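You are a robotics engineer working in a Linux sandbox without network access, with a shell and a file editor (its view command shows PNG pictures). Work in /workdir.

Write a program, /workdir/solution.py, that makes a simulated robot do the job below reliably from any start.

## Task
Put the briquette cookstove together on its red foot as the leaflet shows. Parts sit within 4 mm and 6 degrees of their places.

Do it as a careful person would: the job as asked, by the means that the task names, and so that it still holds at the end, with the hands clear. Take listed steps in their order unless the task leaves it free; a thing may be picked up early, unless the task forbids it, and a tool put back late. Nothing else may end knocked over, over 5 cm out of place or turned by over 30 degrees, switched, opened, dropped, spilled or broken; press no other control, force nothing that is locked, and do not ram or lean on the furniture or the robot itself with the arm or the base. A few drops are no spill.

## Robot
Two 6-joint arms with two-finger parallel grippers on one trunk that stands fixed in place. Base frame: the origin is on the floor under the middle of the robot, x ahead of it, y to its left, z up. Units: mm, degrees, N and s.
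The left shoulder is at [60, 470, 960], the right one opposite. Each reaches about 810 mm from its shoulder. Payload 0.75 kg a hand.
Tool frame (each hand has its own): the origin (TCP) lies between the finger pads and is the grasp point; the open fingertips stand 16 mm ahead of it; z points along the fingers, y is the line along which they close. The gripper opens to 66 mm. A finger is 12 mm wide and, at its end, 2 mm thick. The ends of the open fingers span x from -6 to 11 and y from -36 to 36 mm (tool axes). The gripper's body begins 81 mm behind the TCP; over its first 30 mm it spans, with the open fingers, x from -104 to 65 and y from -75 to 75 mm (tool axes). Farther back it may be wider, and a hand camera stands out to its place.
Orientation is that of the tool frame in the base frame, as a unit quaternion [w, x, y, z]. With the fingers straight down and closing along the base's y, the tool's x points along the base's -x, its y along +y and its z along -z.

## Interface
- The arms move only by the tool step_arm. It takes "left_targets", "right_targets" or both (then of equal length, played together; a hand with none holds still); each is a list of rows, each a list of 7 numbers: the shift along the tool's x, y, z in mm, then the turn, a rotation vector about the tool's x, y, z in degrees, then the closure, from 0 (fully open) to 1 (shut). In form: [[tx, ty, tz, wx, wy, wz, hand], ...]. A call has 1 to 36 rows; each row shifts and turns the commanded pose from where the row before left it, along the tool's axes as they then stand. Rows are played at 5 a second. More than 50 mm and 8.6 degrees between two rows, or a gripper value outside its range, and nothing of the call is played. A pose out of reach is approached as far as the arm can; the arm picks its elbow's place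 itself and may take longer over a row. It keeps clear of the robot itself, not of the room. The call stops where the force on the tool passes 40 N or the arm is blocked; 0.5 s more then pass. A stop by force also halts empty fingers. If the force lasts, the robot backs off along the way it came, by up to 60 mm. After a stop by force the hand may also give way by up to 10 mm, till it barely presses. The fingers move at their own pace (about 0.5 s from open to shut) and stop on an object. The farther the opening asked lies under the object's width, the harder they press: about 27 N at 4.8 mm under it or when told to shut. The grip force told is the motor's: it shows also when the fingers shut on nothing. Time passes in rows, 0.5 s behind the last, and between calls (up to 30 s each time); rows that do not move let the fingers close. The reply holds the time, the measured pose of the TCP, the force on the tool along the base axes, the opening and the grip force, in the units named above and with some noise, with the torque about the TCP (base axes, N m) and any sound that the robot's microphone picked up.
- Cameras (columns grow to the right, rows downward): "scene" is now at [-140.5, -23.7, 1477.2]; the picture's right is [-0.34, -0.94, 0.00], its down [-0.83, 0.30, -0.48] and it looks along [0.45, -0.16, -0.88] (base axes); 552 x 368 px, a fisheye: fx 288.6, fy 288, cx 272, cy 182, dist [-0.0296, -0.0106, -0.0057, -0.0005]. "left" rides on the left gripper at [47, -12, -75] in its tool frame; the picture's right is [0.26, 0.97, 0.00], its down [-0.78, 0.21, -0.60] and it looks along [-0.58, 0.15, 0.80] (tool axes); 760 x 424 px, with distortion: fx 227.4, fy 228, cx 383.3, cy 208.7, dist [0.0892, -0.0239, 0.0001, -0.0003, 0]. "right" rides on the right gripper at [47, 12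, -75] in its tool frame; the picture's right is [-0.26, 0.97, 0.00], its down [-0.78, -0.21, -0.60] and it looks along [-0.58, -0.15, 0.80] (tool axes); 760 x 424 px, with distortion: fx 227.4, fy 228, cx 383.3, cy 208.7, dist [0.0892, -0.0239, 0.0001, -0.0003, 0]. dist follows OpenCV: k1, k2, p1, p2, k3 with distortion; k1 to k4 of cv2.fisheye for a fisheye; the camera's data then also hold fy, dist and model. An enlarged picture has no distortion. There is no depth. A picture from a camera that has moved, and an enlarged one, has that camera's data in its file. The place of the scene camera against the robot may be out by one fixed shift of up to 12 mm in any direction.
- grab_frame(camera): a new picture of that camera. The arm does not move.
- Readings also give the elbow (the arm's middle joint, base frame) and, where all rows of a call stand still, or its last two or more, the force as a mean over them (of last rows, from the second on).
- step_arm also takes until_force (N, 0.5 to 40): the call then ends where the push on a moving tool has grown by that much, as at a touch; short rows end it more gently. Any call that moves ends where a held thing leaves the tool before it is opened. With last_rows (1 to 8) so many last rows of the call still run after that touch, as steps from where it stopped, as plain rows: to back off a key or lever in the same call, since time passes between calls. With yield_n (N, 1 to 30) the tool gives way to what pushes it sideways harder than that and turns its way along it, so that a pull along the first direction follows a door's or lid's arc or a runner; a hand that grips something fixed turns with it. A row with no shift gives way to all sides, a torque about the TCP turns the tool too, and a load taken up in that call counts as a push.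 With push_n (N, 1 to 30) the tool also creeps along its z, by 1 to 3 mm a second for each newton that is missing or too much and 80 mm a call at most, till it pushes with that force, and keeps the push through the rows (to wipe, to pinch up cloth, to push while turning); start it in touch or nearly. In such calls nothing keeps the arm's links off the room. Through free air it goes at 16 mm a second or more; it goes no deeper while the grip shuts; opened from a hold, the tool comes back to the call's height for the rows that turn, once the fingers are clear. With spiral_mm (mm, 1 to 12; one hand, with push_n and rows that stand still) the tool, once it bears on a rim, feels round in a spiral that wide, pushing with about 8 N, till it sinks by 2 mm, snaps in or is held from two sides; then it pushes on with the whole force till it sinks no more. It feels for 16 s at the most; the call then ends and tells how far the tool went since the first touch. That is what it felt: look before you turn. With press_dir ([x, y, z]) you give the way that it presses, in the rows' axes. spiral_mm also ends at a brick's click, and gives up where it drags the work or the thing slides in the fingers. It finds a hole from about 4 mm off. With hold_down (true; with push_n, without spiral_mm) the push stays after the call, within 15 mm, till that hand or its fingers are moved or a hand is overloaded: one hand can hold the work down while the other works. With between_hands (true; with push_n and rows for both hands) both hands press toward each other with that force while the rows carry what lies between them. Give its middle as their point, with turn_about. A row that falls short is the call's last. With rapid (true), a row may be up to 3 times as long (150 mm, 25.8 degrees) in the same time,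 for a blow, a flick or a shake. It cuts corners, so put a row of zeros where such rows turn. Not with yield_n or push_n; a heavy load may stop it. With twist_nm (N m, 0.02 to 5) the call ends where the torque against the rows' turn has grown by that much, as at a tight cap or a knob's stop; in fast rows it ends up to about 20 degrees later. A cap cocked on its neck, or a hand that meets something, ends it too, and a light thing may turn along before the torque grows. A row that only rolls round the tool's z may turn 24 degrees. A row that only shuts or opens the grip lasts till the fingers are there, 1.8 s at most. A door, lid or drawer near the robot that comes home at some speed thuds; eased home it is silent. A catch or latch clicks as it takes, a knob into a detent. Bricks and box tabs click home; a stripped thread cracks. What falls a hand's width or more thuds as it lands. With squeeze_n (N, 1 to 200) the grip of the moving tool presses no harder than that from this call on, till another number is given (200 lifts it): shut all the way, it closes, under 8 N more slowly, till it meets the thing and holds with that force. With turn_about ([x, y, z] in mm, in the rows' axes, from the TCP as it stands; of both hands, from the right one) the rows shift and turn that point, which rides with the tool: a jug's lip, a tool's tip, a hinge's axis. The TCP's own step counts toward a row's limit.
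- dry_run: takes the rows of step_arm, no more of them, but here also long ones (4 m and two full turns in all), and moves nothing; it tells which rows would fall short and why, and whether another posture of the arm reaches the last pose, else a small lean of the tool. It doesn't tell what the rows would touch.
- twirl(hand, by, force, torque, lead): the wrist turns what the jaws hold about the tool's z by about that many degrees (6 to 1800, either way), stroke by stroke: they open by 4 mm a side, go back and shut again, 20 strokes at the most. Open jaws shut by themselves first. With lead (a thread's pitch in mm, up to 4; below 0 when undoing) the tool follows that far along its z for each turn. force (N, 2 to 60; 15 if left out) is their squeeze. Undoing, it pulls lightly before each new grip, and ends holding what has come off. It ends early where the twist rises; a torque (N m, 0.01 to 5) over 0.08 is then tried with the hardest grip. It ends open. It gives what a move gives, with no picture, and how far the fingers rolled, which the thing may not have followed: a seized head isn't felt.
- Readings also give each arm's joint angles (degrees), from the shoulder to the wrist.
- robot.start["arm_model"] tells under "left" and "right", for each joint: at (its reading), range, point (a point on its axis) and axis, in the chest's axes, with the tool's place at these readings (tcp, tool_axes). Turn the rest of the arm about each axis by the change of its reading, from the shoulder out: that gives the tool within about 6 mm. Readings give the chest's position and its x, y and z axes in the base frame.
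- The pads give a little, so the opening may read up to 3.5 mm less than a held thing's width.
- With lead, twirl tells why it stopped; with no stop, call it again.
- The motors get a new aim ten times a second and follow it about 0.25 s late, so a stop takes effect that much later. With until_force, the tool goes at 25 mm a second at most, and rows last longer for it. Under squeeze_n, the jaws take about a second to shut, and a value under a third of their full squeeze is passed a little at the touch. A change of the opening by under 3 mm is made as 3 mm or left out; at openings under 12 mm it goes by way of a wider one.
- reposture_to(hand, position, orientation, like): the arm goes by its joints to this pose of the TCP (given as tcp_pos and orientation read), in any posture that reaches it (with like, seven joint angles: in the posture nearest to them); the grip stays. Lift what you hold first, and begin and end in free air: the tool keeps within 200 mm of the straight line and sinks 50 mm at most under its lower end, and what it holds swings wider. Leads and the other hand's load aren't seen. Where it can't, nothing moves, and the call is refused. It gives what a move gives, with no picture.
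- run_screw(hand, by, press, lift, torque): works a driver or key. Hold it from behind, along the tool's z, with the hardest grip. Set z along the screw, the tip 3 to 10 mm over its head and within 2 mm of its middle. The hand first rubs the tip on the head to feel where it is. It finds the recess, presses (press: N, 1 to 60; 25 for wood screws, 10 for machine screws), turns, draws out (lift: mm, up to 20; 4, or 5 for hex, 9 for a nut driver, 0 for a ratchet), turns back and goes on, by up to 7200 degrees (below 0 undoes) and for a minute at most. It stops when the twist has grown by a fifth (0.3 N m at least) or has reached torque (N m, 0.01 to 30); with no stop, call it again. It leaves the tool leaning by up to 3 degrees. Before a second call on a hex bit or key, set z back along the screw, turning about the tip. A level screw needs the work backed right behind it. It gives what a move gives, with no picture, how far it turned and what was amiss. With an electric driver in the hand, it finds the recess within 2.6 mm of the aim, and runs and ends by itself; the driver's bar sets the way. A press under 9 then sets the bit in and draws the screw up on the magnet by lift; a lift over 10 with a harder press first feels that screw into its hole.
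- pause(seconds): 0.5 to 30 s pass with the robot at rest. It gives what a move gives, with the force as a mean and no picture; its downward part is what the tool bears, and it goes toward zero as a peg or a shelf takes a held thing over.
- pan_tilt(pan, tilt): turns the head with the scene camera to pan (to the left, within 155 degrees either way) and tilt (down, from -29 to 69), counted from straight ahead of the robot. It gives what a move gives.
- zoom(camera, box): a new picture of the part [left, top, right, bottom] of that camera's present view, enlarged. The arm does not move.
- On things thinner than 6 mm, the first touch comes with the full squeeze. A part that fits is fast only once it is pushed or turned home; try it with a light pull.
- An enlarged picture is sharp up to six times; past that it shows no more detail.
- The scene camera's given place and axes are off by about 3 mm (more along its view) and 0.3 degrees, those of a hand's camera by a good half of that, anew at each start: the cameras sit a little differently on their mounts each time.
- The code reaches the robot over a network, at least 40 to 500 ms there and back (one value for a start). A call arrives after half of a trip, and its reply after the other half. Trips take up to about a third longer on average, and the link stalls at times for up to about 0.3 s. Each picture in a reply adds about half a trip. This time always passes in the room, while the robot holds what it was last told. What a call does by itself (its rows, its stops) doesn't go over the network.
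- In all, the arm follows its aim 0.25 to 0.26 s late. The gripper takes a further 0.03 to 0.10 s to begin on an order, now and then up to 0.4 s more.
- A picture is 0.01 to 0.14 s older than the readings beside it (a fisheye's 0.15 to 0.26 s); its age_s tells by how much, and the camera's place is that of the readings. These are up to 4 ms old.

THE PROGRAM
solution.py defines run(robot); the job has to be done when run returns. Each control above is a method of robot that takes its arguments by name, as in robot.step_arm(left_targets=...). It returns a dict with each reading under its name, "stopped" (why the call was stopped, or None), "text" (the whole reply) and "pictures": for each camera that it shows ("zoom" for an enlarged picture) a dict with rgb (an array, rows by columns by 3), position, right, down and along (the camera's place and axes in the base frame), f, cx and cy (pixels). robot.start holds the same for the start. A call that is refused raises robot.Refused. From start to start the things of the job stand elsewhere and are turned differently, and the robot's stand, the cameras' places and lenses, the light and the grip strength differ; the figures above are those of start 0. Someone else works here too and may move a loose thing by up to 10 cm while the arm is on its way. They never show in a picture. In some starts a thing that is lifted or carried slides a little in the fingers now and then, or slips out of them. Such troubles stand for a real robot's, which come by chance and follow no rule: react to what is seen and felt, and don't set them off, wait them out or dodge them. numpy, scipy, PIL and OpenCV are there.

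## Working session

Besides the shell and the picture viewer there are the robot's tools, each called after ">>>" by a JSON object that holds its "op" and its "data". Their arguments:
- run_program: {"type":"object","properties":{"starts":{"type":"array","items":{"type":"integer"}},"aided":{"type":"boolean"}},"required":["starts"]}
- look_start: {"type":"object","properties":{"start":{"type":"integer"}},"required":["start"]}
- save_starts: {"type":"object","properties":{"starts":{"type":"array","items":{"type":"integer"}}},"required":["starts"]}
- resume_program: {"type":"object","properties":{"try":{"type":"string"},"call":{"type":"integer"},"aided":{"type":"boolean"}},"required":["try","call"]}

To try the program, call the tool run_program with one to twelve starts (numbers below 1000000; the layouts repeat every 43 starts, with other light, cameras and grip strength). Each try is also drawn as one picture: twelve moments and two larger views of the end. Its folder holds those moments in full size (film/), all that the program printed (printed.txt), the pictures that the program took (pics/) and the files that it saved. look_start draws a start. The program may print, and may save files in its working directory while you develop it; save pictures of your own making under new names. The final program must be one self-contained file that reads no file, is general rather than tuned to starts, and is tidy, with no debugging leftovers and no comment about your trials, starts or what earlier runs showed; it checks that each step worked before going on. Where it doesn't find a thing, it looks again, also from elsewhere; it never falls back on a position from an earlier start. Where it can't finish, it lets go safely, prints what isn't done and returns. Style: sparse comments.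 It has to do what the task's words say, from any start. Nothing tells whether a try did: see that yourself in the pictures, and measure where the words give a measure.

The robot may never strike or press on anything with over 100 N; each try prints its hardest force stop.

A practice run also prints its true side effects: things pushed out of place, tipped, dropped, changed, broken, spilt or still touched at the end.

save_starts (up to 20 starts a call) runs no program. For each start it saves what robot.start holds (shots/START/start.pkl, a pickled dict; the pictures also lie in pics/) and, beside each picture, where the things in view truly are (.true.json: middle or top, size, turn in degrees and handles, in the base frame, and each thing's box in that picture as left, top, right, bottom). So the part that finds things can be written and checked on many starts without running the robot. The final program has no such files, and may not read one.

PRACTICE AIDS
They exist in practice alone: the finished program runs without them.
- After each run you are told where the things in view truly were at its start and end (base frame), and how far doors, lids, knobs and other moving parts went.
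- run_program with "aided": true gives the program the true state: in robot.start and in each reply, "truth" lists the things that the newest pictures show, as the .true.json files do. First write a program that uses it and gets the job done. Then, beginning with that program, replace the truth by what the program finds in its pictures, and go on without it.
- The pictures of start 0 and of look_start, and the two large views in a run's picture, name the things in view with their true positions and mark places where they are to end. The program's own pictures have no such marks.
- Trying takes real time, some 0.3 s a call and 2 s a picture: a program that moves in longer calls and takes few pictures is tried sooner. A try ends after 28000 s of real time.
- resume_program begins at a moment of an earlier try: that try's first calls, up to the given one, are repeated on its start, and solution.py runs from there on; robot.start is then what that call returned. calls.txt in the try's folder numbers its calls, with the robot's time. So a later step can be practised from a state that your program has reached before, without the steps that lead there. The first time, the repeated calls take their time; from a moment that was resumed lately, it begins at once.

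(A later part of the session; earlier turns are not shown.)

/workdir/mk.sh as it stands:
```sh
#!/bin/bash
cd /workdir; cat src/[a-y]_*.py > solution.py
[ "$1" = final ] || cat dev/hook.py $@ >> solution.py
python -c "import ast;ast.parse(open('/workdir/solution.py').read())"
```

```bash
cd /workdir && cat src/g_job.py dev/hook.py dev/ls.py dev/dry.py
```

```text
# ---------------------------------------------------------------- handling the parts

# A grip: how far off the part's axis, the width gripped, the opening to come with, the heights that the pads span,
# the headings worth trying, and how much less it is liked than the part's best.
Grip = namedtuple('Grip', 'radius width opening top low headings dislike')
GRIPS = dict(
    cup=[Grip(0, 58, 66, 22, 7, [0], 0), Grip(27.6, 2.8, 22, 22, 7, [0], 2)],
    pillar=[Grip(0, 12, 32, 51, 30, [0], 0)],
    grate=[Grip(42.2, 8.3, 26, 17, 7.5, range(0, 120, 15), 0)],
    liner=[Grip(33, 8, 24, 72, 52, [0], 0)],
    jacket=[Grip(48.5, 3, 20, 100, 77, [0], 0)],
    ring=[Grip(0, 44, 62, 31, 18, range(0, 120, 15), 0), Grip(20, 4, 18, 31, 17, range(0, 120, 15), 3)],
    rest=[Grip(0, 6, 24, 39.7, 24, [0], 0), Grip(0, 42, 58, 39.7, 28, [90], 1.5)])
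# Of each part: how far above its seat it meets the rim, how far above it is carried in, and the turn that leaves it the same.
Kind = namedtuple('Kind', 'entry carry period')
KINDS = dict(cup=Kind(2.6, 35, 15), pillar=Kind(17, 40, 15), grate=Kind(12.5, 35, 120), liner=Kind(13, 35, 15),
             jacket=Kind(13, 88, 15), ring=Kind(8.5, 30, 120), rest=Kind(13, 35, 180))


def grip_pose(grip, heading, side, tilt):
    T = tool(polar(grip.radius, heading + 90 * side, (grip.top + grip.low) / 2), heading, tilt)
    ahead = ((grip.top - grip.low) / 2 - 5 * np.sin(np.radians(tilt))) / np.cos(np.radians(tilt))
    return T @ pose(p=(-1.7, 0, ahead - 16))


def upright(T):
    return flat(*T[:3, 3], yaw_of(T))


class Fitter(Bench):
    def choose_grip(self, arm, part, seat, carry):
        """The grip, the hand's pose on the part, and the part's turn on its seat that suit both ends best."""
        others = [p for p in self.parts if p is not part] + [self.leaflet]
        turns = [flat(0, 0, 0, a) for a in range(0, 360, KINDS[part.name].period)]
        ends = (part.world(), 55), (seat, carry)
        options = []
        for grip in GRIPS[part.name]:
            for heading, side, tilt in product(grip.headings, (1, -1) if grip.radius else (1,), range(0, 46, 9)):
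                G = grip_pose(grip, heading, side, tilt)
                ranks = [sorted((max(arm.strain(shifted(W @ S @ G, UP * z)) for z in (0, lift)), i) for i, S in enumerate(turns))
                         for W, lift in ends]
                own = grip.dislike + (tilt / (20 if grip.radius else 35)) ** 2
                options.append((own + ranks[0][0][0] + ranks[1][0][0], own, grip, G, ranks))
        best = (np.inf,)
        for least, cost, grip, G, ranks in sorted(options, key=lambda o: o[0]):
            if least >= best[0]:
                break
            hand = arm.bodies_at(arm.q, Node('hand', G), grip.opening)[:3]
            if clearance(hand, [Node(part.name, shape=part.shape)], False) < 0:
                continue
            chosen = []
            for (W, _), rank in zip(ends, ranks):
                end = (np.inf, None)
                for strain, i in rank:
                    if strain >= end[0]:
                        break
                    poses = [shifted(W @ turns[i] @ G, UP * z) for z in (0, 14, 28)]
                    gap = min(clearance(arm.bodies(T, grip.opening), others, False) for T in poses)
                    if gap > 0 and strain + max(8 - gap, 0) / 3 < end[0]:
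                        end = (strain + max(8 - gap, 0) / 3, turns[i])
                cost += end[0]
                chosen.append(end[1])
            if cost < best[0]:
                best = (cost, grip, chosen[0] @ G, chosen[1] @ inv(chosen[0]))
        if best[0] == np.inf:
            raise Trouble('no grip on the %s serves' % part.name)
        return best[1:]

    def approach(self, arm, part, G, grip):
        """Brings the open fingers round the part, looking at it on the way."""
        focus = self.group(part.parent) if part.parent in self.things.values() and part.parent.name in RACKS else [part]
        over = part.shape.height - grip.low + 12
        arm.asked = OPEN
        if focus[0].parent is None:
            self.belief.loosen(focus[0], (3, 3, 0, 0, 0, 1))
        self.travel(arm, shifted(part.world() @ G, UP * (over + 20)))
        if not self.look([arm.camera], part, self.extent(focus, 25)):
            raise Trouble('the %s is not where it was' % part.name)
        arm.asked = grip.opening
        arm.settle(shifted(part.world() @ G, UP * (over - 4)), 1.5)
        if not self.look([arm.camera], part, self.extent(focus, 15)):
            raise Trouble('the %s is not where it was' % part.name)
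        arm.settle(part.world() @ G, 1.2)

    def pick(self, arm, part, G, grip):
        self.approach(arm, part, G, grip)
        arm.fingers(0)
        if not -4.5 < arm.opening - grip.width < 4:
            raise Trouble('the fingers did not close on the %s' % part.name)
        self.belief.attach(part, arm.hand)
        now = inv(part.T)
        slid = unscrew(inv(G) @ now) * (1, 0, 1, 0, 1, 0)
        self.belief.reset(part, inv(G @ screw(slid)), arm.hand, (0,) * 6)
        self.belief.loosen(part, (1.5, 1, 1.5, 2.5, 2.5, 2), arm.hand.T)
        arm.straight(shifted(arm.hand.T, UP * 40))
        if not self.look([arm.camera], part):
            raise Trouble('the %s is not in the hand' % part.name)

    def place(self, arm, part, grip, support, offset):
        kind, helper = KINDS[part.name], self.other(arm)

        def aim(height):
            return shifted(upright(support.world() @ offset), UP * height) @ inv(part.T)

        def error():
            return unscrew(inv(upright(support.world() @ offset)) @ part.world())

        seat = support.world() @ offset
        ghosts = arm.bodies(aim(kind.entry + 6)) + arm.bodies(aim(kind.carry))
        low = part.shape.points[part.shape.points[:, 2] < 30]
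        target = apply(shifted(seat, UP * kind.entry), low)
        camera = self.watch(helper, target, ghosts, apply(aim(kind.entry), arm.mount[:3, 3]))
        cameras = [arm.camera, camera]
        self.travel(arm, aim(kind.carry))

        def watch_part():
            self.belief.loosen(part, (0.3, 0.1, 0.3, 0.4, 0.4, 0.3), arm.hand.T)
            if not self.look(cameras, part, np.vstack([self.extent([part], 12), apply(seat, low * 1.3) - UP * 10])):
                raise Trouble('the %s is not seen in the hand' % part.name)
            note('align', error())

        watch_part()
        arm.settle(aim(kind.entry + 10), 2, part.T[:3, 3], 2)
        watch_part()
        arm.settle(aim(kind.entry + 4), 0.9, part.T[:3, 3])
        watch_part()
        if norm(error()[:2]) > 1.3:
            arm.settle(aim(kind.entry + 4), 0.9, part.T[:3, 3])
            note('again', error())
        arm.straight(aim(-2), 3.0, free=False)
        note('down', error(), arm.force)
        if error()[2] > 1.5:
            start = aim(error()[2] - 4)
            way = [arm.joints_for(shifted(start, polar(0.4 + a / 400, a))) for a in range(0, 1080, 60)]
            arm.play(way, free=False)
            note('wiggled', error(), arm.force)
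            arm.straight(aim(-2), 3.0, free=False)
            note('down', error(), arm.force)
        self.belief.loosen(part, (1, 0.3, 1, 2, 2, 1), arm.hand.T)
        self.look(cameras, part)
        note('seen down', error(), arm.force)
        self.belief.attach(part, support)
        arm.heading[:] = 0
        arm.play([arm.q], free=False)
        arm.fingers(grip.opening)
        arm.straight(shifted(arm.hand.T, UP * (part.shape.height - grip.low + 15)))
        self.belief.reset(part, offset @ flat(0, 0, 0, error()[5]), support, (1, 1, 1.5, 1.5, 1.5, 2))
        self.look(cameras, part)
        note('released', error())

    def fit_part(self, arm, part, support, offset):
        grip, G, turn = self.choose_grip(arm, part, upright(support.world() @ offset), KINDS[part.name].carry)
        note('grip', part.name, grip, 'tilt', 180 - lean_of(G))
        self.pick(arm, part, G, grip)
        note('held', unscrew(part.T @ G), arm.opening)
        self.place(arm, part, grip, support, offset @ turn)


def run(robot):
    job = Fitter(robot)
    note(job.survey())
    things, left, right = job.things, job.left, job.right
    foot, cup = things['foot'], things['cup']
    job.fit_part(min(job.arms, key=lambda a: norm(a.shoulder - cup.T[:3, 3])), cup, foot, flat(0, 0, 14))
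    for pillar, a in zip(job.racked['block'], THIRDS):
        job.fit_part(left, pillar, foot, pose(p=polar(SOCKET_RADIUS, a, 14)))
    job.fit_part(left, things['grate'], foot, flat(0, 0, 66))
    job.fit_part(left, things['liner'], things['grate'], flat(0, 0, 5))
    job.fit_part(right, things['jacket'], things['grate'], flat(0, 0, 5))
    job.fit_part(right, things['ring'], things['jacket'], flat(0, 0, 91.5, yaw_of(foot.T) - yaw_of(things['jacket'].world())))
    for rest, a in zip(job.racked['holder'], THIRDS):
        job.fit_part(right, rest, things['ring'], pose(rot_z(a), polar(SLOT_RADIUS, a, 13.1)))
    for arm in job.arms:
        job.park(arm)


# ---- development hooks
import time, pickle, traceback
from PIL import Image
np.set_printoptions(suppress=True, linewidth=200, precision=1)
LOG = dict(n=0, calls=0, clock=0, t0=time.time())
def note(*a):
    with open('log.txt', 'a') as f:
        print('%3d %4.0f' % (LOG['calls'], LOG['clock']), *[round(float(x), 2) if isinstance(x, (float, np.floating)) else x for x in a], file=f)
def _draw(view, traces):
    im = np.ascontiguousarray((255 * (view.pic['rgb'] / 255.) ** .7).astype(np.uint8))
    for t in traces:
        if t.view is not view: continue
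        t.support()
        for p, o, s, ol in zip(t.uv, t.offset, t.strength, t.outline):
            good = abs(o) < max(1.2, .9 * t.scale) and s > .15
            c = ((0, 255, 0) if ol else (0, 200, 255)) if good else ((255, 0, 0) if ol else (255, 0, 255))
            cv2.circle(im, tuple(np.round(p * 16).astype(int)), 14, c, -1, cv2.LINE_AA, 4)
    return im[::-1, ::-1] if view.size[0] == 760 else im
_fit = Bench.fit
def _logged_fit(self, views, focus, *a, **k):
    before = [[inv(v.camera.world()) @ b.world() for v in views] for b in [focus]]
    doubt = [round(float(self.doubt(focus, v.camera)), 1) for v in views]
    t0 = time.process_time()
    f = _fit(self, views, focus, *a, **k)
    LOG['n'] += 1
    ims = [_draw(v, f.traces) for v in views]; H = max(i.shape[0] for i in ims)
    Image.fromarray(np.hstack([np.pad(i, ((0, H - i.shape[0]), (0, 0), (0, 0))) for i in ims])).save('look%03d.jpg' % LOG['n'], quality=88)
    txt = ''
    for b, T0 in zip([focus], before):
        for v, T in zip(views, T0):
            s, n = f.support(b, v); d = unscrew(inv(T) @ inv(v.camera.world()) @ b.world())
            txt += ' | %s %.2f/%d all %.2f d %.1f %.1f' % (v.camera.name[0], s, n, f.support(None, v)[0], norm(d[:3]), norm(d[3:]))
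    note('   look%03d' % LOG['n'], focus.name, doubt, txt, 'cpu %.1f' % (time.process_time() - t0))
    return f
Bench.fit = _logged_fit
_play = Arm.play
PLAYS = []
def _logged_play(self, way, *a, **k):
    q0, h0, lag = self.q.copy(), self.heading.copy(), self.lag.copy()
    out = _play(self, way, *a, **k)
    PLAYS.append((self.name, LOG['calls'], q0, h0, lag, way[-1], self.heading.copy(), self.q.copy(), k.get('free', True), self.force))
    return out
Arm.play = _logged_play
class _Robot:
    def __init__(s, r): s._r = r; s.start = r.start; s.Refused = r.Refused
    def __getattr__(s, k):
        def call(**kw):
            out = getattr(s._r, k)(**kw); LOG['calls'] += 1; LOG['clock'] = out.get('clock', LOG['clock'])
            if out.get('stopped'): note('STOPPED', out['stopped'])
            extra = [l for l in out.get('text', '').split('\n') if l.split(':')[0] not in out and k == 'step_arm']
            if extra and extra != LOG.get('extra'): note('TEXT', extra)
            if k == 'step_arm': LOG['extra'] = extra
            return out
        return call
_init = Bench.__init__
def _keep(self, robot):
    LOG['job'] = self; _init(self, robot)
Bench.__init__ = _keep
_run = run
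def run(robot):
    try:
        _run(_Robot(robot))
    except Exception:
        note(traceback.format_exc()); print('EXC', traceback.format_exc().strip().split('\n')[-1])
    job = LOG['job']; pickle.dump(PLAYS, open('plays.pkl', 'wb'))
    for a in job.arms: note(a.name, a.error, unscrew(inv(a.mount) @ a.camera.T), a.lag)
    for p in job.parts: note(p.name, unscrew(p.world()))
    note('real', time.time() - LOG['t0'], 'cpu', time.process_time())
import sys,numpy as np
from PIL import Image
run=sys.argv[1]; ims=[np.array(Image.open(f'/workdir/runs/{run}/look{int(n):03d}.jpg')) for n in sys.argv[2:]]
W=max(1520,max(i.shape[1] for i in ims)); rows=[]; cur=[]
for i in ims:
    if sum(c.shape[1] for c in cur)+i.shape[1]>W: rows.append(cur); cur=[]
    cur.append(i)
rows.append(cur); out=[]
for r in rows:
    H=max(i.shape[0] for i in r); a=np.hstack([np.pad(i,((0,H-i.shape[0]),(0,0),(0,0))) for i in r]); out.append(np.pad(a,((0,0),(0,W-a.shape[1]),(0,0))))
Image.fromarray(np.vstack(out)).save('/workdir/pics/a.png')
exec(open('/workdir/dev/vz.py').read())
def note(*a): print(*a)
class R: pass
def world(s):
    r=R(); r.start=pickle.load(open(f'/workdir/shots/{s}/start.pkl','rb')); job=Fitter(r)
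    B=truth_nodes(start_truth(s),job.shapes); job.parts=list(B.values()); job.things={k:v for k,v in B.items() if k in LOOSE}
    return job,B
if __name__=='__main__':
    t0=time.time(); job,B=world(1); print(time.time()-t0,{k:len(v.points) for k,v in job.shapes.items()},[len(s.points) for s in job.left.shapes])
    F=B['foot'].T
    for arm,n,off in [('right','cup',flat(0,0,15))]+[('left','pillar%d'%k,pose(p=polar(60,120*k,15))) for k in(-1,0,1)]+[('left','grate',flat(0,0,66)),('left','liner',flat(0,0,71)),('right','jacket',flat(0,0,71)),('right','ring',flat(0,0,162))]+[('right','rest%d'%k,pose(rot_z(120*k),polar(40,120*k,175))) for k in(-1,0,1)]:
        t0=time.time(); a=getattr(job,arm); grip,G,turn=job.choose_grip(a,B[n],F@off,KINDS[B[n].name].carry)
        print(n,grip.width,round(180-lean_of(G)),a.joints_for(B[n].world()@G).round(),a.joints_for(F@off@turn@G).round(),round(time.time()-t0,1))
        B[n].parent=None; B[n].T=F@off@turn
```

```bash
cd /workdir && ls runs | tail -20 && cat runs/011_start28/log.txt | cut -c1-200
```

```text
003_start4
004_start4
005_start4
006_start4
007_start10
008_start12
008_start4
008_start8
009_start0
009_start5
010_start1
010_start10
011_start1
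011_start28
 17   12 []
 17   12 grip cup Grip(radius=0, width=58, opening=66, top=22, low=7, headings=[0], dislike=0) tilt 27.0
 19   28    look001 cup [25.8]  | l 0.83/284 all 0.83 d 18.4 4.9 cpu 0.3
 22   32    look002 cup [2.3]  | l 0.98/312 all 0.98 d 0.7 0.3 cpu 0.1
 26   37    look003 cup [6.1]  | l 0.97/245 all 0.97 d 1.9 0.7 cpu 0.1
 26   37 held [-0.4  0.6  0.4 -0.3  0.6 -0.1] 55.6
 31   51    look004 cup [1.9, 33.8]  | l 0.99/245 all 0.96 d 0.2 0.6 | r 0.84/63 all 0.73 d 8.5 5.6 cpu 1.1
 31   51 align [ 0.2 -4.  28.5 -1.1  0.7  0.6]
 35   56    look005 cup [1.8, 2.6]  | l 0.98/247 all 0.97 d 0.2 0.1 | r 0.94/185 all 0.93 d 0.5 0.1 cpu 0.3
 35   56 align [-0.3 -0.1 11.   0.  -0.1 -0.1]
 41   61    look006 cup [1.8, 2.4]  | l 1.00/247 all 0.97 d 0.0 0.0 | r 0.99/174 all 0.93 d 0.4 0.1 cpu 0.3
 41   61 align [ 1.4 -0.7  6.3 -0.1 -0.1  0. ]
 42   63 again [-0.1 -0.   6.8  0.2  0.1 -0.1]
 43   65 down [-0.2  0.3  0.6  0.  -0.1  0.1] [-9.3 10.3  3.5]
 45   65    look007 cup [4.0, 4.2]  | l 0.98/228 all 0.96 d 0.1 0.1 | r 0.97/127 all 0.95 d 0.4 0.1 cpu 0.2
 45   65 seen down [ 0.9  0.4  0.3  0.  -0.3  0.1] [-9.3 10.3  3.5]
 50   70    look008 cup [3.9, 3.8]  | l 0.96/259 all 0.96 d 1.1 0.2 | r 0.97/220 all 0.96 d 1.3 0.2 cpu 0.2
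 50   70 released [ 1.2 -0.1  0.1 -0.  -0.2  0.1]
 50   70 grip pillar Grip(radius=0, width=12, opening=32, top=51, low=30, headings=[0], dislike=0) tilt 36.0
 52   77    look009 pillar [6.3]  | l 1.00/67 all 0.94 d 2.5 0.3 cpu 0.1
 54   80    look010 pillar [2.1]  | l 0.99/68 all 0.98 d 0.5 0.1 cpu 0.1
 59   87    look011 pillar [6.3]  | l 1.00/51 all 0.99 d 0.9 0.3 cpu 0.1
 59   87 held [-0.3  0.1 -0.2 -0.  -0.3 -0. ] 10.5
 63   98    look012 pillar [3.1, 6.2]  | l 1.00/51 all 0.93 d 0.4 0.1 | r 1.00/52 all 0.98 d 4.9 0.4 cpu 0.3
 63   98 align [ 1.8 -1.1 39.9 -0.2  0.3  0.2]
 66  100    look013 pillar [2.2, 2.6]  | l 0.96/51 all 0.97 d 0.1 0.1 | r 1.00/52 all 0.96 d 0.4 0.2 cpu 0.3
 66  100 align [ 0.2 -1.  25.8 -0.1  0.4 -0.3]
 72  106    look014 pillar [2.1, 2.7]  | l 1.00/51 all 0.99 d 0.1 0.1 | r 1.00/51 all 0.98 d 0.3 0.1 cpu 0.2
 72  106 align [-0.1 -1.3 20.7 -0.1  0.1 -0. ]
 73  110 down [ 2.9  0.8 10.3 -0.1 -1.1  0.1] [0.4 0.3 7.7]
 74  114 wiggled [ 0.5  0.7  5.9  0.2  0.1 -0.1] [-14.6  17.7   2.9]
 75  116 down [ 0.1  0.7  0.9 -0.   0.   0.2] [ 1.1 -1.1  2.8]
 77  116    look015 pillar [4.8, 5.1]  | l 1.00/18 all 0.96 d 1.0 0.2 | r 1.00/16 all 0.99 d 1.1 0.1 cpu 0.2
 77  116 seen down [ 0.3 -0.3  2.  -0.2 -0.   0.2] [ 1.1 -1.1  2.8]
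 82  122    look016 pillar [4.1, 3.8]  | l 0.99/76 all 0.93 d 1.0 0.1 | r 1.00/74 all 0.99 d 0.8 0.1 cpu 0.3
 82  122 released [-0.  -0.2  0.7 -0.  -0.   0.2]
 82  122 grip pillar Grip(radius=0, width=12, opening=32, top=51, low=30, headings=[0], dislike=0) tilt 9.0
 84  127    look017 pillar [6.1]  | l 0.97/62 all 0.98 d 1.5 0.4 cpu 0.1
 87  130    look018 pillar [2.1]  | l 0.97/63 all 0.99 d 0.4 0.0 cpu 0.1
 91  136    look019 pillar [6.2]  | l 0.95/41 all 0.97 d 1.6 0.4 cpu 0.1
 91  136 held [-0.3  0.6 -0.9 -0.1  0.4  0. ] 10.5
 95  144    look020 pillar [3.1, 5.0]  | l 0.98/41 all 0.97 d 0.6 0.5 | r 1.00/49 all 0.90 d 1.2 0.6 cpu 0.3
 95  144 align [-0.6 -0.2 37.2  0.4 -0.4 -0.2]
 99  148    look021 pillar [2.1, 2.5]  | l 0.98/42 all 0.97 d 0.1 0.1 | r 1.00/49 all 0.96 d 0.4 0.1 cpu 0.3
 99  148 align [-0.7 -1.2 26.   0.2  0.   0. ]
102  150    look022 pillar [2.0, 2.3]  | l 0.98/42 all 0.98 d 0.1 0.1 | r 1.00/49 all 0.98 d 0.3 0.1 cpu 0.3
102  150 align [-0.6 -0.8 22.5 -0.1  0.1  0.1]
103  154 down [ 0.6 -0.1  1.3 -0.3  0.   0.4] [ 2.2 -1.1 10.7]
105  154    look023 pillar [4.8, 5.0]  | l 0.93/15 all 0.97 d 1.1 1.5 | r 1.00/14 all 0.98 d 1.3 1.5 cpu 0.3
105  154 seen down [-0.2  0.3  1.2  1.1  0.5  0.3] [ 2.2 -1.1 10.7]
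110  160    look024 pillar [4.0, 3.8]  | l 0.97/76 all 0.98 d 1.4 0.4 | r 0.99/75 all 0.98 d 0.9 0.4 cpu 0.3
110  160 released [-0.1  0.3  0.8  0.4 -0.1  0.3]
110  160 grip pillar Grip(radius=0, width=12, opening=32, top=51, low=30, headings=[0], dislike=0) tilt 27.0
112  168    look025 pillar [5.9]  | l 0.94/65 all 0.91 d 1.0 0.2 cpu 0.1
114  170    look026 pillar [2.0]  | l 1.00/67 all 0.98 d 0.2 0.1 cpu 0.1
118  176    look027 pillar [6.1]  | l 1.00/49 all 1.00 d 0.9 0.4 cpu 0.1
118  176 held [-0.5  0.3 -0.3  0.  -0.4 -0. ] 10.8
122  185    look028 pillar [3.1, 4.4]  | l 1.00/49 all 1.00 d 0.4 0.7 | r 1.00/43 all 0.92 d 0.8 0.8 cpu 0.4
122  185 align [-0.1 -1.  34.1 -0.5  0.8 -0.3]
125  188    look029 pillar [2.1, 2.4]  | l 1.00/49 all 1.00 d 0.1 0.2 | r 1.00/47 all 0.92 d 0.1 0.2 cpu 0.4
125  188 align [ 1.4 -0.4 28.5 -0.1 -0.2 -0.3]
131  193    look030 pillar [2.0, 2.6]  | l 1.00/49 all 0.98 d 0.2 0.3 | r 1.00/50 all 0.95 d 0.6 0.3 cpu 0.4
131  193 align [ 0.5 -1.1 21.   0.  -0.1  0.1]
132  197 down [ 3.1  1.5 10.6  0.1 -1.   0.1] [-4.4  5.1 10. ]
133  202 wiggled [1.1 1.  7.9 0.1 0.1 0.2] [-13.3  19.    2.6]
134  203 down [ 2.9  1.6  7.1  0.2 -0.7  0.1] [ 2.7 -4.7 13.7]
136  203    look031 pillar [4.8, 5.0]  | l 1.00/28 all 0.97 d 3.3 3.5 | r 1.00/22 all 0.94 d 3.0 3.5 cpu 0.3
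136  203 seen down [ 0.3  0.   8.5 -0.7  2.7 -0. ] [ 2.7 -4.7 13.7]
141  210    look032 pillar [4.1, 3.8]  | l 1.00/77 all 0.99 d 0.9 0.4 | r 1.00/61 all 0.97 d 0.8 0.4 cpu 0.3
141  210 released [ 0.3 -0.2  0.6 -0.3  0.1 -0. ]
141  210 grip grate Grip(radius=42.2, width=8.3, opening=26, top=17, low=7.5, headings=range(0, 120, 15), dislike=0) tilt 18.0
143  215    look033 grate [6.1]  | l 0.99/102 all 0.99 d 2.4 0.2 cpu 0.1
145  217    look034 grate [1.7]  | l 0.99/91 all 0.99 d 0.2 0.1 cpu 0.1
149  222    look035 grate [9.3]  | l 1.00/54 all 1.00 d 2.6 4.2 cpu 0.1
149  222 held [ 0.2  0.2 -0.9 -0.  -0.7 -4.1] 8.4
153  229    look036 grate [2.0, 4.4]  | l 0.98/50 all 1.00 d 0.2 0.2 | r 1.00/80 all 0.90 d 0.8 0.3 cpu 0.5
153  229 align [ 0.7 -1.8 41.5  0.3 -0.9  0.5]
156  232    look037 grate [1.7, 2.2]  | l 0.93/45 all 0.93 d 0.1 0.1 | r 1.00/82 all 0.97 d 0.5 0.0 cpu 0.5
156  232 align [ 1.6 -0.3 23.3  0.1 -0.1  0. ]
162  237    look038 grate [1.7, 2.4]  | l 0.89/46 all 0.87 d 0.0 0.1 | r 1.00/80 all 0.98 d 0.3 0.2 cpu 0.4
162  237 align [-0.2 -0.2 14.6 -0.1 -0.  -0.1]
163  241 down [-0.8  0.7  1.3  0.1  0.1  0.1] [-8.3 13.2  1. ]
165  241    look039 grate [6.6, 6.8]  | l 0.98/46 all 0.98 d 0.1 0.1 | r 0.97/91 all 0.96 d 0.1 0.0 cpu 0.4
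165  241 seen down [-0.9 -0.7  1.   0.1  0.1  0.2] [-8.3 13.2  1. ]
170  246    look040 grate [6.3, 6.1]  | l 0.98/82 all 0.94 d 0.7 0.2 | r 0.95/105 all 0.97 d 0.8 0.3 cpu 0.4
170  246 released [-0.5 -0.4  0.7 -0.  -0.1 -0.1]
170  246 grip liner Grip(radius=33, width=8, opening=24, top=72, low=52, headings=[0], dislike=0) tilt 18.0
172  252    look041 liner [6.0]  | l 0.89/112 all 0.89 d 3.8 0.2 cpu 0.0
174  254    look042 liner [2.3]  | l 0.81/108 all 0.81 d 0.3 0.0 cpu 0.1
179  261    look043 liner [8.9]  | l 0.97/77 all 0.97 d 2.7 2.2 cpu 0.1
179  261 held [ 1.2  0.8 -2.1  0.2 -0.7  2. ] 8.1
182  267    look044 liner [2.6, 3.8]  | l 0.97/75 all 0.80 d 0.2 0.2 | r 0.89/140 all 0.91 d 1.0 0.2 cpu 0.4
182  267 align [ 6.3 -0.6 48.3 -0.1 -1.6  0.6]
186  272    look045 liner [2.5, 3.0]  | l 0.95/74 all 0.93 d 0.3 0.1 | r 0.94/134 all 0.94 d 0.9 0.1 cpu 0.4
186  272 align [ 0.3  0.2 20.2  0.1 -0.   0.1]
192  278    look046 liner [2.6, 3.0]  | l 0.95/74 all 0.93 d 0.1 0.1 | r 0.97/134 all 0.95 d 0.3 0.0 cpu 0.4
192  278 align [-0.8 -1.2 15.8  0.1 -0.  -0.1]
193  280 again [-0.2 -0.3 17.1  0.2 -0.1 -0.1]
194  283 down [ 0.3 -0.2  3.9 -0.4 -0.3 -0.1] [ 11.3 -15.3   0. ]
195  288 wiggled [ 2.1 -2.2  7.8 -0.3 -0.4 -0.5] [-13.1  16.9  -1.8]
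196  290 down [ 0.8 -0.1  0.4 -0.3 -0.4 -0.2] [ 10.8 -14.1  -1.8]
198  290    look047 liner [7.0, 7.2]  | l 0.94/66 all 0.84 d 0.9 2.5 | r 0.73/81 all 0.89 d 1.3 2.5 cpu 1.1
198  290 seen down [ 1.1 -0.1 -0.4  0.  -0.5  2.3] [ 10.8 -14.1  -1.8]
203  296    look048 liner [5.1, 4.8]  | l 0.98/98 all 0.94 d 1.5 0.4 | r 0.81/98 all 0.89 d 1.5 0.5 cpu 0.4
203  296 released [ 1.   0.  -0.8  0.1 -0.1  1.9]
203  296 grip jacket Grip(radius=48.5, width=3, opening=20, top=100, low=77, headings=[0], dislike=0) tilt 9.0
205  302    look049 jacket [6.9]  | r 0.92/208 all 0.88 d 1.3 0.1 cpu 0.1
207  304    look050 jacket [2.7]  | r 0.87/190 all 0.84 d 0.3 0.0 cpu 0.1
212  311    look051 jacket [12.1]  | r 0.91/136 all 0.83 d 1.6 0.6 cpu 0.4
212  311 held [-1.9  0.3 -2.3  0.3 -0.2  0.5] 2.4
217  325    look052 jacket [3.2, 5.8]  | r 0.93/135 all 0.95 d 0.1 0.2 | l 0.89/85 all 0.89 d 0.9 0.4 cpu 0.5
217  325 align [ 1.  -2.  86.9 -0.5  0.4  0.1]
220  329    look053 jacket [3.1, 3.8]  | r 0.94/135 all 0.95 d 0.1 0.2 | l 0.87/204 all 0.88 d 0.5 0.3 cpu 0.5
220  329 align [ 2.  -0.4 24.7  0.2 -0.5 -0. ]
225  333    look054 jacket [3.1, 3.6]  | r 0.88/135 all 0.92 d 0.1 0.1 | l 0.89/205 all 0.90 d 0.3 0.1 cpu 0.5
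225  333 align [ 0.6 -0.8 16.4  0.1 -0.1 -0.1]
226  337 down [ 0.5  0.9 -0.1  0.2  0.3  0.2] [ 3.   3.5 10.2]
228  337    look055 jacket [9.3, 9.4]  | r 0.86/136 all 0.83 d 0.9 1.1 | l 0.91/201 all 0.90 d 0.9 1.1 cpu 1.3
228  337 seen down [ 1.3 -0.7 -0.4 -0.  -0.5  1. ] [ 3.   3.5 10.2]
233  344    look056 jacket [6.1, 5.8]  | r 0.98/180 all 0.92 d 0.8 0.8 | l 0.90/258 all 0.90 d 0.3 0.8 cpu 0.5
233  344 released [ 0.7 -0.2 -0.3  0.1 -0.5  0.3]
233  344 grip ring Grip(radius=0, width=44, opening=62, top=31, low=18, headings=range(0, 120, 15), dislike=0) tilt 18.0
235  350    look057 ring [6.0]  | r 0.96/118 all 0.96 d 1.3 0.1 cpu 0.1
238  354    look058 ring [1.6]  | r 0.94/109 all 0.94 d 0.2 0.0 cpu 0.1
242  359    look059 ring [7.7]  | r 1.00/100 all 1.00 d 0.7 0.8 cpu 0.1
242  359 held [-0.1  0.1 -0.5  0.3 -0.2  0.6] 43.5
246  368    look060 ring [1.4, 3.7]  | r 1.00/100 all 0.98 d 0.1 0.1 | l 1.00/129 all 0.96 d 2.1 0.1 cpu 0.4
246  368 align [ 5.4 -1.8 35.7 -0.1 -0.7 -0.6]
249  371    look061 ring [1.3, 1.9]  | r 1.00/100 all 1.00 d 0.0 0.0 | l 0.88/133 all 0.93 d 0.2 0.1 cpu 0.4
249  371 align [ 2.7 -0.4 19.  -0.  -0.4 -0.1]
252  373    look062 ring [1.3, 1.8]  | r 0.97/100 all 0.96 d 0.0 0.1 | l 0.84/132 all 0.89 d 0.1 0.1 cpu 0.4
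252  373 align [ 0.8 -0.9 11.3 -0.2 -0.1  0.1]
253  376 down [ 0.3  2.5  1.3  0.4 -0.1  0.1] [ 3.5  3.8 10.9]
255  376    look063 ring [5.4, 5.5]  | r 0.93/98 all 0.94 d 0.3 0.6 | l 0.98/120 all 0.99 d 0.4 0.6 cpu 0.3
255  376 seen down [ 0.7  1.5  0.7 -0.1  0.   0.1] [ 3.5  3.8 10.9]
260  382    look064 ring [6.0, 5.8]  | r 0.95/104 all 0.97 d 1.1 0.6 | l 0.99/143 all 0.99 d 1.5 0.6 cpu 0.4
260  382 released [ 0.7  0.7  1.  -0.1 -0.1  0.2]
260  382 grip rest Grip(radius=0, width=42, opening=58, top=39.7, low=28, headings=[90], dislike=1.5) tilt 27.0
262  391    look065 rest [5.6]  | r 1.00/123 all 0.99 d 1.1 0.4 cpu 0.1
265  395    look066 rest [1.4]  | r 1.00/124 all 1.00 d 0.7 0.1 cpu 0.2
269  400    look067 rest [5.9]  | r 0.99/128 all 1.00 d 1.4 1.1 cpu 0.1
269  400 held [-0.8  0.4 -0.4 -0.1 -0.2  1. ] 40.8
273  408    look068 rest [1.6, 3.3]  | r 0.98/127 all 0.92 d 0.1 0.7 | l 0.98/121 all 0.98 d 1.3 0.8 cpu 0.2
273  408 align [ 8.6  1.3 34.9 -0.2 -0.8  0.1]
277  412    look069 rest [1.2, 1.8]  | r 0.99/127 all 0.98 d 0.3 0.2 | l 0.99/122 all 0.99 d 0.5 0.2 cpu 0.2
277  412 align [ 1.3  0.6 21.2  0.   0.  -0. ]
283  418    look070 rest [1.1, 1.8]  | r 0.94/127 all 0.93 d 0.2 0.4 | l 0.98/124 all 0.98 d 0.6 0.3 cpu 0.2
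283  418 align [ 1.8  0.3 17.7  0.1  0.1  0.2]
287  423 again [-0.3  0.2 18.1 -0.   0.   0. ]
288  426 down [-1.2  0.5  1.6  0.4  0.2  0. ] [1.  1.5 3.3]
289  430 wiggled [-0.6 -1.5  0.9  0.4  0.1  0.2] [-12.   -5.6  -2.8]
290  432 down [-0.8 -1.2  0.8  0.1  0.   0.1] [-8.  -7.6 -1.2]
292  432    look071 rest [4.2, 4.5]  | r 0.99/80 all 0.95 d 0.4 0.5 | l 0.99/74 all 0.98 d 0.5 0.6 cpu 0.2
292  432 seen down [ 0.2 -0.1 -0.1 -0.2  0.3  0.3] [-8.  -7.6 -1.2]
297  437    look072 rest [3.8, 3.7]  | r 0.89/123 all 0.89 d 0.5 0.2 | l 0.99/145 all 1.00 d 0.5 0.3 cpu 0.2
297  437 released [ 0.3 -0.1 -0.1 -0.2 -0.1  0.6]
297  437 grip rest Grip(radius=0, width=42, opening=58, top=39.7, low=28, headings=[90], dislike=1.5) tilt 18.0
299  443    look073 rest [5.3]  | r 1.00/126 all 1.00 d 1.5 0.4 cpu 0.1
301  445    look074 rest [1.3]  | r 1.00/123 all 1.00 d 0.1 0.1 cpu 0.1
305  451    look075 rest [5.9]  | r 1.00/125 all 1.00 d 0.9 0.9 cpu 0.1
305  451 held [-0.5  0.4  0.7  0.8 -0.2  0.5] 40.8
310  466    look076 rest [1.6, 3.6]  | r 0.98/125 all 0.93 d 0.6 0.9 | l 0.96/105 all 0.93 d 1.4 0.9 cpu 0.4
310  466 align [ 1.9  2.6 27.  -0.5 -0.9  0.3]
313  468    look077 rest [1.2, 1.5]  | r 0.99/125 all 0.94 d 0.1 0.1 | l 0.94/104 all 0.94 d 0.2 0.1 cpu 0.4
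313  468 align [ 1.   0.3 20.9  0.   0.  -0.2]
319  474    look078 rest [1.1, 1.6]  | r 0.94/124 all 0.91 d 0.0 0.2 | l 0.97/104 all 0.95 d 0.1 0.2 cpu 0.4
319  474 align [ 0.2  0.4 13.4  0.2 -0.2 -0. ]
320  478 down [-0.4 -0.6  1.9  0.   0.  -0.1] [ 2.7  4.1 -2.8]
321  482 wiggled [ 0.6 -1.4  1.   0.1  0.2  0.1] [-7.4 -8.6 -3.3]
322  483 down [ 0.1 -0.4  4.7  0.3  0.4  0.1] [ -9.1 -12.5  -3.7]
324  483    look079 rest [4.2, 4.4]  | r 0.93/86 all 0.90 d 0.1 0.2 | l 0.97/65 all 0.95 d 0.7 0.3 cpu 0.3
324  483 seen down [ 0.2  0.4  4.1  0.4  0.5 -0.1] [ -9.1 -12.5  -3.7]
329  489    look080 rest [3.8, 3.6]  | r 0.98/121 all 0.97 d 0.3 0.3 | l 0.96/145 all 0.93 d 0.2 0.3 cpu 0.4
329  489 released [-0.   0.2 -0.1  0.2  0.   0.1]
329  489 grip rest Grip(radius=0, width=6, opening=24, top=39.7, low=24, headings=[0], dislike=0) tilt 0.0
331  495    look081 rest [5.4]  | r 0.92/112 all 0.95 d 1.0 0.4 cpu 0.1
334  499    look082 rest [1.4]  | r 0.94/124 all 0.96 d 0.3 0.1 cpu 0.1
338  505    look083 rest [5.6]  | r 0.99/71 all 0.98 d 0.6 0.7 cpu 0.1
338  505 held [ 0.6  0.2  0.1 -0.3  0.1  0.6] 4.9
342  513    look084 rest [2.0, 3.5]  | r 1.00/71 all 0.99 d 0.5 0.6 | l 0.91/117 all 0.97 d 0.9 0.7 cpu 0.4
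342  513 align [ 2.9 -3.  32.6 -0.7  0.2 -0.2]
346  516    look085 rest [1.2, 1.7]  | r 1.00/71 all 1.00 d 0.2 0.0 | l 0.94/115 all 0.98 d 0.3 0.1 cpu 0.4
346  516 align [ 0.3 -1.  22.4  0.1  0.2  0. ]
349  519    look086 rest [1.1, 1.4]  | r 1.00/72 all 1.00 d 0.2 0.1 | l 0.92/116 all 0.98 d 0.6 0.2 cpu 0.4
349  519 align [ 0.8 -1.1 16.4  0.1 -0.3 -0. ]
350  521 again [ 0.6  0.1 17.   0.1 -0.3  0. ]
351  524 down [ 0.   0.5  0.3 -0.2 -0.2  0.1] [ 7.1  8.  12.5]
353  524    look087 rest [4.0, 4.2]  | r 0.98/51 all 0.96 d 1.0 1.2 | l 0.95/66 all 0.98 d 1.2 1.1 cpu 0.4
353  524 seen down [-0.9 -0.8  0.1 -0.9  0.5 -0.3] [ 7.1  8.  12.5]
358  530    look088 rest [3.8, 3.6]  | r 0.99/119 all 0.96 d 0.6 0.3 | l 0.99/144 all 0.98 d 0.3 0.3 cpu 0.5
358  530 released [ 0.1 -0.3 -0.1 -0.1 -0.1 -0.1]
360  540 left [ 0.2 -0.   0.2 -0.6 -2.5 -3.6  4.   0.9  1.9] [-1.9  0.   2.   0.   0.   0.1] [-0.6  0.  -0.4  1.1  0.2 -0.9]
360  540 right [ 1.   0.1 -0.  -2.8 -0.8 -2.1  9.4 -1.6  2.1] [ 0.1  0.2 -0.9  0.2  0.1  0. ] [ 1.  -0.6 -0.1 -1.2 -0.   1.1]
360  540 foot [458.  -46.5 740.    0.    0.   -8. ]
360  540 grate [457.8 -46.9 806.7   0.1  -0.1  -7.9]
360  540 ring [459.  -46.9 904.    0.   -0.1  -8.1]
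360  540 block [361.  232.  740.    0.   -0.   15.1]
360  540 pillar [517.6 -54.9 754.7   0.1  -0.  -52.8]
360  540 pillar [435.3   9.4 754.7   0.5  -0.   37.2]
360  540 pillar [421.  -94.3 754.6  -0.2  -0.  -68.1]
360  540 holder [ 374.8 -357.4  740.    -0.     0.    10.2]
360  540 rest [498.9 -52.6 917.    0.1  -0.2  -7.7]
360  540 rest [444.2  -9.6 917.   -0.1  -0.1 -68.2]
360  540 rest [434.6 -78.5 917.   -0.1  -0.1  51.8]
360  540 liner [458.5 -47.5 810.8   0.1  -0.1 -20.9]
360  540 jacket [458.5 -46.3 811.4   0.3  -0.4  52.2]
360  540 cup [457.8 -47.8 754.1  -0.2  -0.1 -98. ]
360  540 real 721.47 cpu 45.03
```

```bash
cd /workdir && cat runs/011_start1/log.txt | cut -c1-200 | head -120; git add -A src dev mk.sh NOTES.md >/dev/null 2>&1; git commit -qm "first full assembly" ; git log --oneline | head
```

```text
 17   12 []
 17   12 grip cup Grip(radius=0, width=58, opening=66, top=22, low=7, headings=[0], dislike=0) tilt 45.0
 19   30    look001 cup [29.0]  | r 0.94/282 all 0.94 d 15.6 1.9 cpu 0.2
 22   33    look002 cup [2.3]  | r 0.98/314 all 0.98 d 0.9 0.6 cpu 0.0
 26   39    look003 cup [6.1]  | r 0.98/247 all 0.98 d 1.2 0.2 cpu 0.0
 26   39 held [ 0.9 -0.   1.  -0.1  0.2  0.1] 57.0
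 31   55    look004 cup [1.9, 29.6]  | r 0.99/219 all 0.96 d 0.1 0.3 | l 0.91/114 all 0.83 d 20.8 4.0 cpu 1.1
 31   55 align [ 4.5  8.3 43.4  1.   0.4 -0.1]
 34   59    look005 cup [1.9, 2.7]  | r 0.90/249 all 0.87 d 0.2 0.5 | l 0.97/258 all 0.91 d 0.9 0.5 cpu 0.4
 34   59 align [-0.1  1.2 14.4 -0.2 -0.7 -0.3]
 38   63    look006 cup [1.9, 2.5]  | r 0.94/249 all 0.88 d 0.1 0.1 | l 0.99/255 all 0.94 d 0.3 0.1 cpu 0.3
 38   63 align [ 0.6  2.5  6.6 -0.1  0.3 -0.1]
 39   66 again [ 0.7 -0.4  7.4  0.2 -0.2 -0. ]
 40   68 down [ 0.7 -0.5 -0.6  0.1 -0.2  0.1] [-5.4 -5.1  4.1]
 42   68    look007 cup [4.0, 4.2]  | r 0.99/198 all 0.92 d 0.4 0.3 | l 0.98/203 all 0.94 d 0.3 0.4 cpu 0.3
 42   68 seen down [ 0.9  1.3  0.4  0.2 -0.   0.3] [-5.4 -5.1  4.1]
 47   74    look008 cup [4.0, 3.8]  | r 0.96/259 all 0.81 d 0.9 0.3 | l 0.98/256 all 0.94 d 1.9 0.3 cpu 0.3
 47   74 released [ 0.4  1.1 -0.1  0.3  0.   0.3]
 47   74 grip pillar Grip(radius=0, width=12, opening=32, top=51, low=30, headings=[0], dislike=0) tilt 27.0
 49   78    look009 pillar [6.1]  | l 0.85/62 all 0.67 d 1.7 0.6 cpu 0.8
 49   78    look010 pillar [9.2]  | l 0.85/62 all 0.71 d 1.6 0.7 cpu 0.8
 51   81    look011 pillar [2.2]  | l 0.97/67 all 0.72 d 0.7 0.1 cpu 0.8
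 51   81    look012 pillar [7.1]  | l 0.96/67 all 0.72 d 1.2 0.2 cpu 0.8
 58   93    look013 pillar [6.9]  | l 1.00/49 all 0.60 d 3.6 1.3 cpu 0.5
 58   93    look014 pillar [6.9]  | l 1.00/49 all 0.61 d 3.6 1.3 cpu 0.4
 58   93 held [-1.1 -0.8  0.9  0.4 -1.2  0.1] 10.8
 62  105    look015 pillar [3.3, 6.9]  | l 1.00/49 all 0.72 d 0.4 0.2 | r 1.00/52 all 0.72 d 2.1 0.3 cpu 0.2
 62  105    look016 pillar [3.3, 12.4]  | l 1.00/49 all 0.99 d 0.5 0.8 | r 1.00/52 all 0.72 d 6.4 0.7 cpu 0.6
 62  105 align [-4.6 -2.8 40.4 -0.   0.2  0.1]
 66  109    look017 pillar [2.4, 3.0]  | l 0.98/49 all 0.99 d 0.2 0.1 | r 1.00/52 all 0.76 d 0.2 0.1 cpu 0.2
 66  109 align [ 0.9 -0.4 26.2  0.   0.1 -0.1]
 70  113    look018 pillar [2.3, 2.7]  | l 0.98/49 all 0.99 d 0.1 0.1 | r 1.00/51 all 0.76 d 0.8 0.1 cpu 0.2
 70  113 align [ 1.  -0.2 20.9  0.  -0.1  0. ]
 71  117 down [-1.  -0.5  1.4 -0.4  0.1 -0.2] [-2.1  2.2  7.2]
 73  117    look019 pillar [4.9, 5.1]  | l 1.00/17 all 1.00 d 0.3 1.0 | r 1.00/16 all 0.86 d 0.9 0.7 cpu 0.2
 73  117 seen down [-0.2 -0.   0.9  0.3  0.1 -0.3] [-2.1  2.2  7.2]
 78  123    look020 pillar [4.2, 3.8]  | l 1.00/77 all 1.00 d 1.0 0.1 | r 1.00/76 all 0.78 d 0.9 0.1 cpu 0.2
 78  123 released [ 0.   0.   0.8  0.  -0.1 -0.4]
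 78  123 grip pillar Grip(radius=0, width=12, opening=32, top=51, low=30, headings=[0], dislike=0) tilt 0.0
 80  129    look021 pillar [6.6]  | l 0.97/59 all 0.82 d 3.1 0.8 cpu 0.1
 83  133    look022 pillar [2.1]  | l 1.00/61 all 0.91 d 0.4 0.3 cpu 0.1
 88  140    look023 pillar [6.3]  | l 0.97/32 all 0.99 d 1.7 1.4 cpu 0.1
 88  140 held [-0.2 -0.3 -1.1  1.3  0.7 -0. ] 10.7
 92  148    look024 pillar [3.3, 5.2]  | l 0.97/32 all 0.94 d 0.4 1.0 | r 1.00/47 all 0.78 d 3.6 1.5 cpu 0.3
 92  148 align [ 1.9  0.6 37.7  0.1 -1.   0.3]
 95  150    look025 pillar [2.1, 2.5]  | l 1.00/32 all 0.94 d 0.1 0.1 | r 1.00/47 all 0.79 d 0.4 0.2 cpu 0.3
 95  150 align [ 2.2  1.1 27.5  0.  -0.3  0.4]
101  156    look026 pillar [2.1, 2.7]  | l 1.00/32 all 0.96 d 0.2 0.1 | r 1.00/47 all 0.81 d 0.6 0.2 cpu 0.3
101  156 align [ 1.6  0.4 22.1  0.1  0.2  0.1]
105  163 again [-0.3  0.5 20.   0.1 -0.1  0.2]
106  165 down [ 5.3 -3.9 18.6 -1.  -1.3  0.2] [-3.2  5.6 12.6]
107  170 wiggled [ 3.9 -3.5 21.5 -0.4 -0.4  0.1] [-9.1 10.7  0.6]
108  173 down [ 6.6 -3.3 14.1 -1.2 -1.1  0.1] [ 6.  -7.6 11.9]
110  173    look027 pillar [4.8, 5.1]  | l 0.97/32 all 0.92 d 4.4 4.3 | r 1.00/31 all 0.77 d 4.3 4.3 cpu 0.3
110  173 seen down [ 4.6 -0.4 16.7  1.6  2.1  0.1] [ 6.  -7.6 11.9]
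115  180    look028 pillar [4.1, 3.8]  | l 0.63/19 all 0.94 d 1.2 5.6 | r 0.79/73 all 0.80 d 0.9 5.7 cpu 0.9
115  180 released [ 0.6 -0.2  0.6  2.1 -5.3  0.2]
115  180 grip pillar Grip(radius=0, width=12, opening=32, top=51, low=30, headings=[0], dislike=0) tilt 18.0
117  187    look029 pillar [6.2]  | l 1.00/63 all 0.84 d 2.0 0.2 cpu 0.1
119  190    look030 pillar [2.0]  | l 1.00/66 all 0.88 d 0.4 0.1 cpu 0.1
123  196    look031 pillar [6.2]  | l 1.00/46 all 0.92 d 2.0 0.4 cpu 0.1
123  196 held [-0.5 -0.5 -0.4 -0.1 -0.2 -0. ] 10.8
127  205    look032 pillar [2.6, 4.7]  | l 1.00/45 all 0.98 d 1.3 0.6 | r 1.00/40 all 0.78 d 2.5 0.9 cpu 0.4
127  205 align [-0.8 -1.2 36.5 -0.3  0.2 -0. ]
130  208    look033 pillar [2.1, 2.4]  | l 1.00/46 all 0.97 d 0.0 0.4 | r 1.00/47 all 0.83 d 0.2 0.4 cpu 0.3
130  208 align [-1.9  0.8 25.7  0.6  0.1  0.1]
136  214    look034 pillar [2.0, 2.6]  | l 1.00/45 all 0.98 d 0.2 0.3 | r 1.00/48 all 0.82 d 0.4 0.3 cpu 0.3
136  214 align [-0.9  0.7 18.6  0.4 -0.1 -0.2]
137  218 down [ 1.1 -0.8  1.  -0.2 -0.2  0.1] [-7.1  8.3  3.6]
139  218    look035 pillar [4.8, 4.9]  | l 1.00/15 all 0.96 d 0.7 1.1 | r 1.00/13 all 0.84 d 0.7 1.2 cpu 0.3
139  218 seen down [-0.4 -0.   0.5 -0.7  0.9  0.2] [-7.1  8.3  3.6]
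144  225    look036 pillar [4.1, 3.8]  | l 0.99/78 all 0.99 d 0.8 0.2 | r 0.98/59 all 0.83 d 0.7 0.2 cpu 0.4
144  225 released [-0.  -0.   0.7 -0.  -0.1  0.2]
144  225 grip grate Grip(radius=42.2, width=8.3, opening=26, top=17, low=7.5, headings=range(0, 120, 15), dislike=0) tilt 9.0
146  230    look037 grate [6.3]  | l 0.23/95 all 0.23 d 7.3 0.5 cpu 0.2
146  230    look038 grate [10.2]  | l 0.21/95 all 0.21 d 7.7 0.7 cpu 0.2
146  230 Traceback (most recent call last):
  File "solution.py", line 1332, in run
    _run(_Robot(robot))
    ~~~~^^^^^^^^^^^^^^^
  File "solution.py", line 1261, in run
    job.fit_part(left, things['grate'], foot, flat(0, 0, 66))
    ~~~~~~~~~~~~^^^^^^^^^^^^^^^^^^^^^^^^^^^^^^^^^^^^^^^^^^^^^
  File "solution.py", line 1248, in fit_part
    self.pick(arm, part, G, grip)
    ~~~~~~~~~^^^^^^^^^^^^^^^^^^^^
  File "solution.py", line 1180, in pick
    self.approach(arm, part, G, grip)
    ~~~~~~~~~~~~~^^^^^^^^^^^^^^^^^^^^
  File "solution.py", line 1172, in approach
    raise Trouble('the %s is not where it was' % part.name)
<run_path>.Trouble: the grate is not where it was

146  230 left [ 0.7 -0.5  0.2 -2.  -0.3 -1.5 -1.5 12.5  1.5] [ 1.8 -0.4 -0.5 -0.  -0.1 -0.2] [ 0.1 -0.7  0.4 -0.2 -0.5  0.1]
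146  230 right [ 0.1  0.2 -0.3  0.1  0.   1.9  4.3  9.6  0.6] [-0.   0.1  0.3 -0.1 -0.   0. ] [-0.  -0.2  0.  -1.  -0.1  0.6]
146  230 foot [430.7  -8.3 740.   -0.   -0.   -6.8]
146  230 grate [507.4 200.8 740.   -0.    0.   77. ]
146  230 ring [ 586.5 -436.8  740.    -0.     0.     0.3]
146  230 block [370.4 260.6 740.   -0.    0.   10.3]
146  230 pillar [490.7 -15.4 754.7   0.2  -0.1  52.8]
146  230 pillar [407.7  46.6 754.6   1.6  -5.7  -6.7]
146  230 pillar [394.6 -56.5 754.7  -0.1  -0.1 -81.7]
146  230 holder [ 343.7 -280.5  740.     0.     0.   163.6]
146  230 rest [ 357.2 -234.2  750.     0.3   -0.2  163.7]
146  230 rest [ 343.7 -280.6  750.    -0.9    0.   163.6]
146  230 rest [ 329.9 -326.7  750.    -0.3   -0.3  163.6]
146  230 liner [538.9 390.5 740.   -0.    0.   -0. ]
146  230 jacket [ 565.7 -232.8  740.     0.     0.    -0. ]
146  230 cup [429.9  -7.5 754.   -0.    0.1  68.4]
146  230 real 260.72 cpu 23.93bash: git: command not found
bash: git: command not found
```

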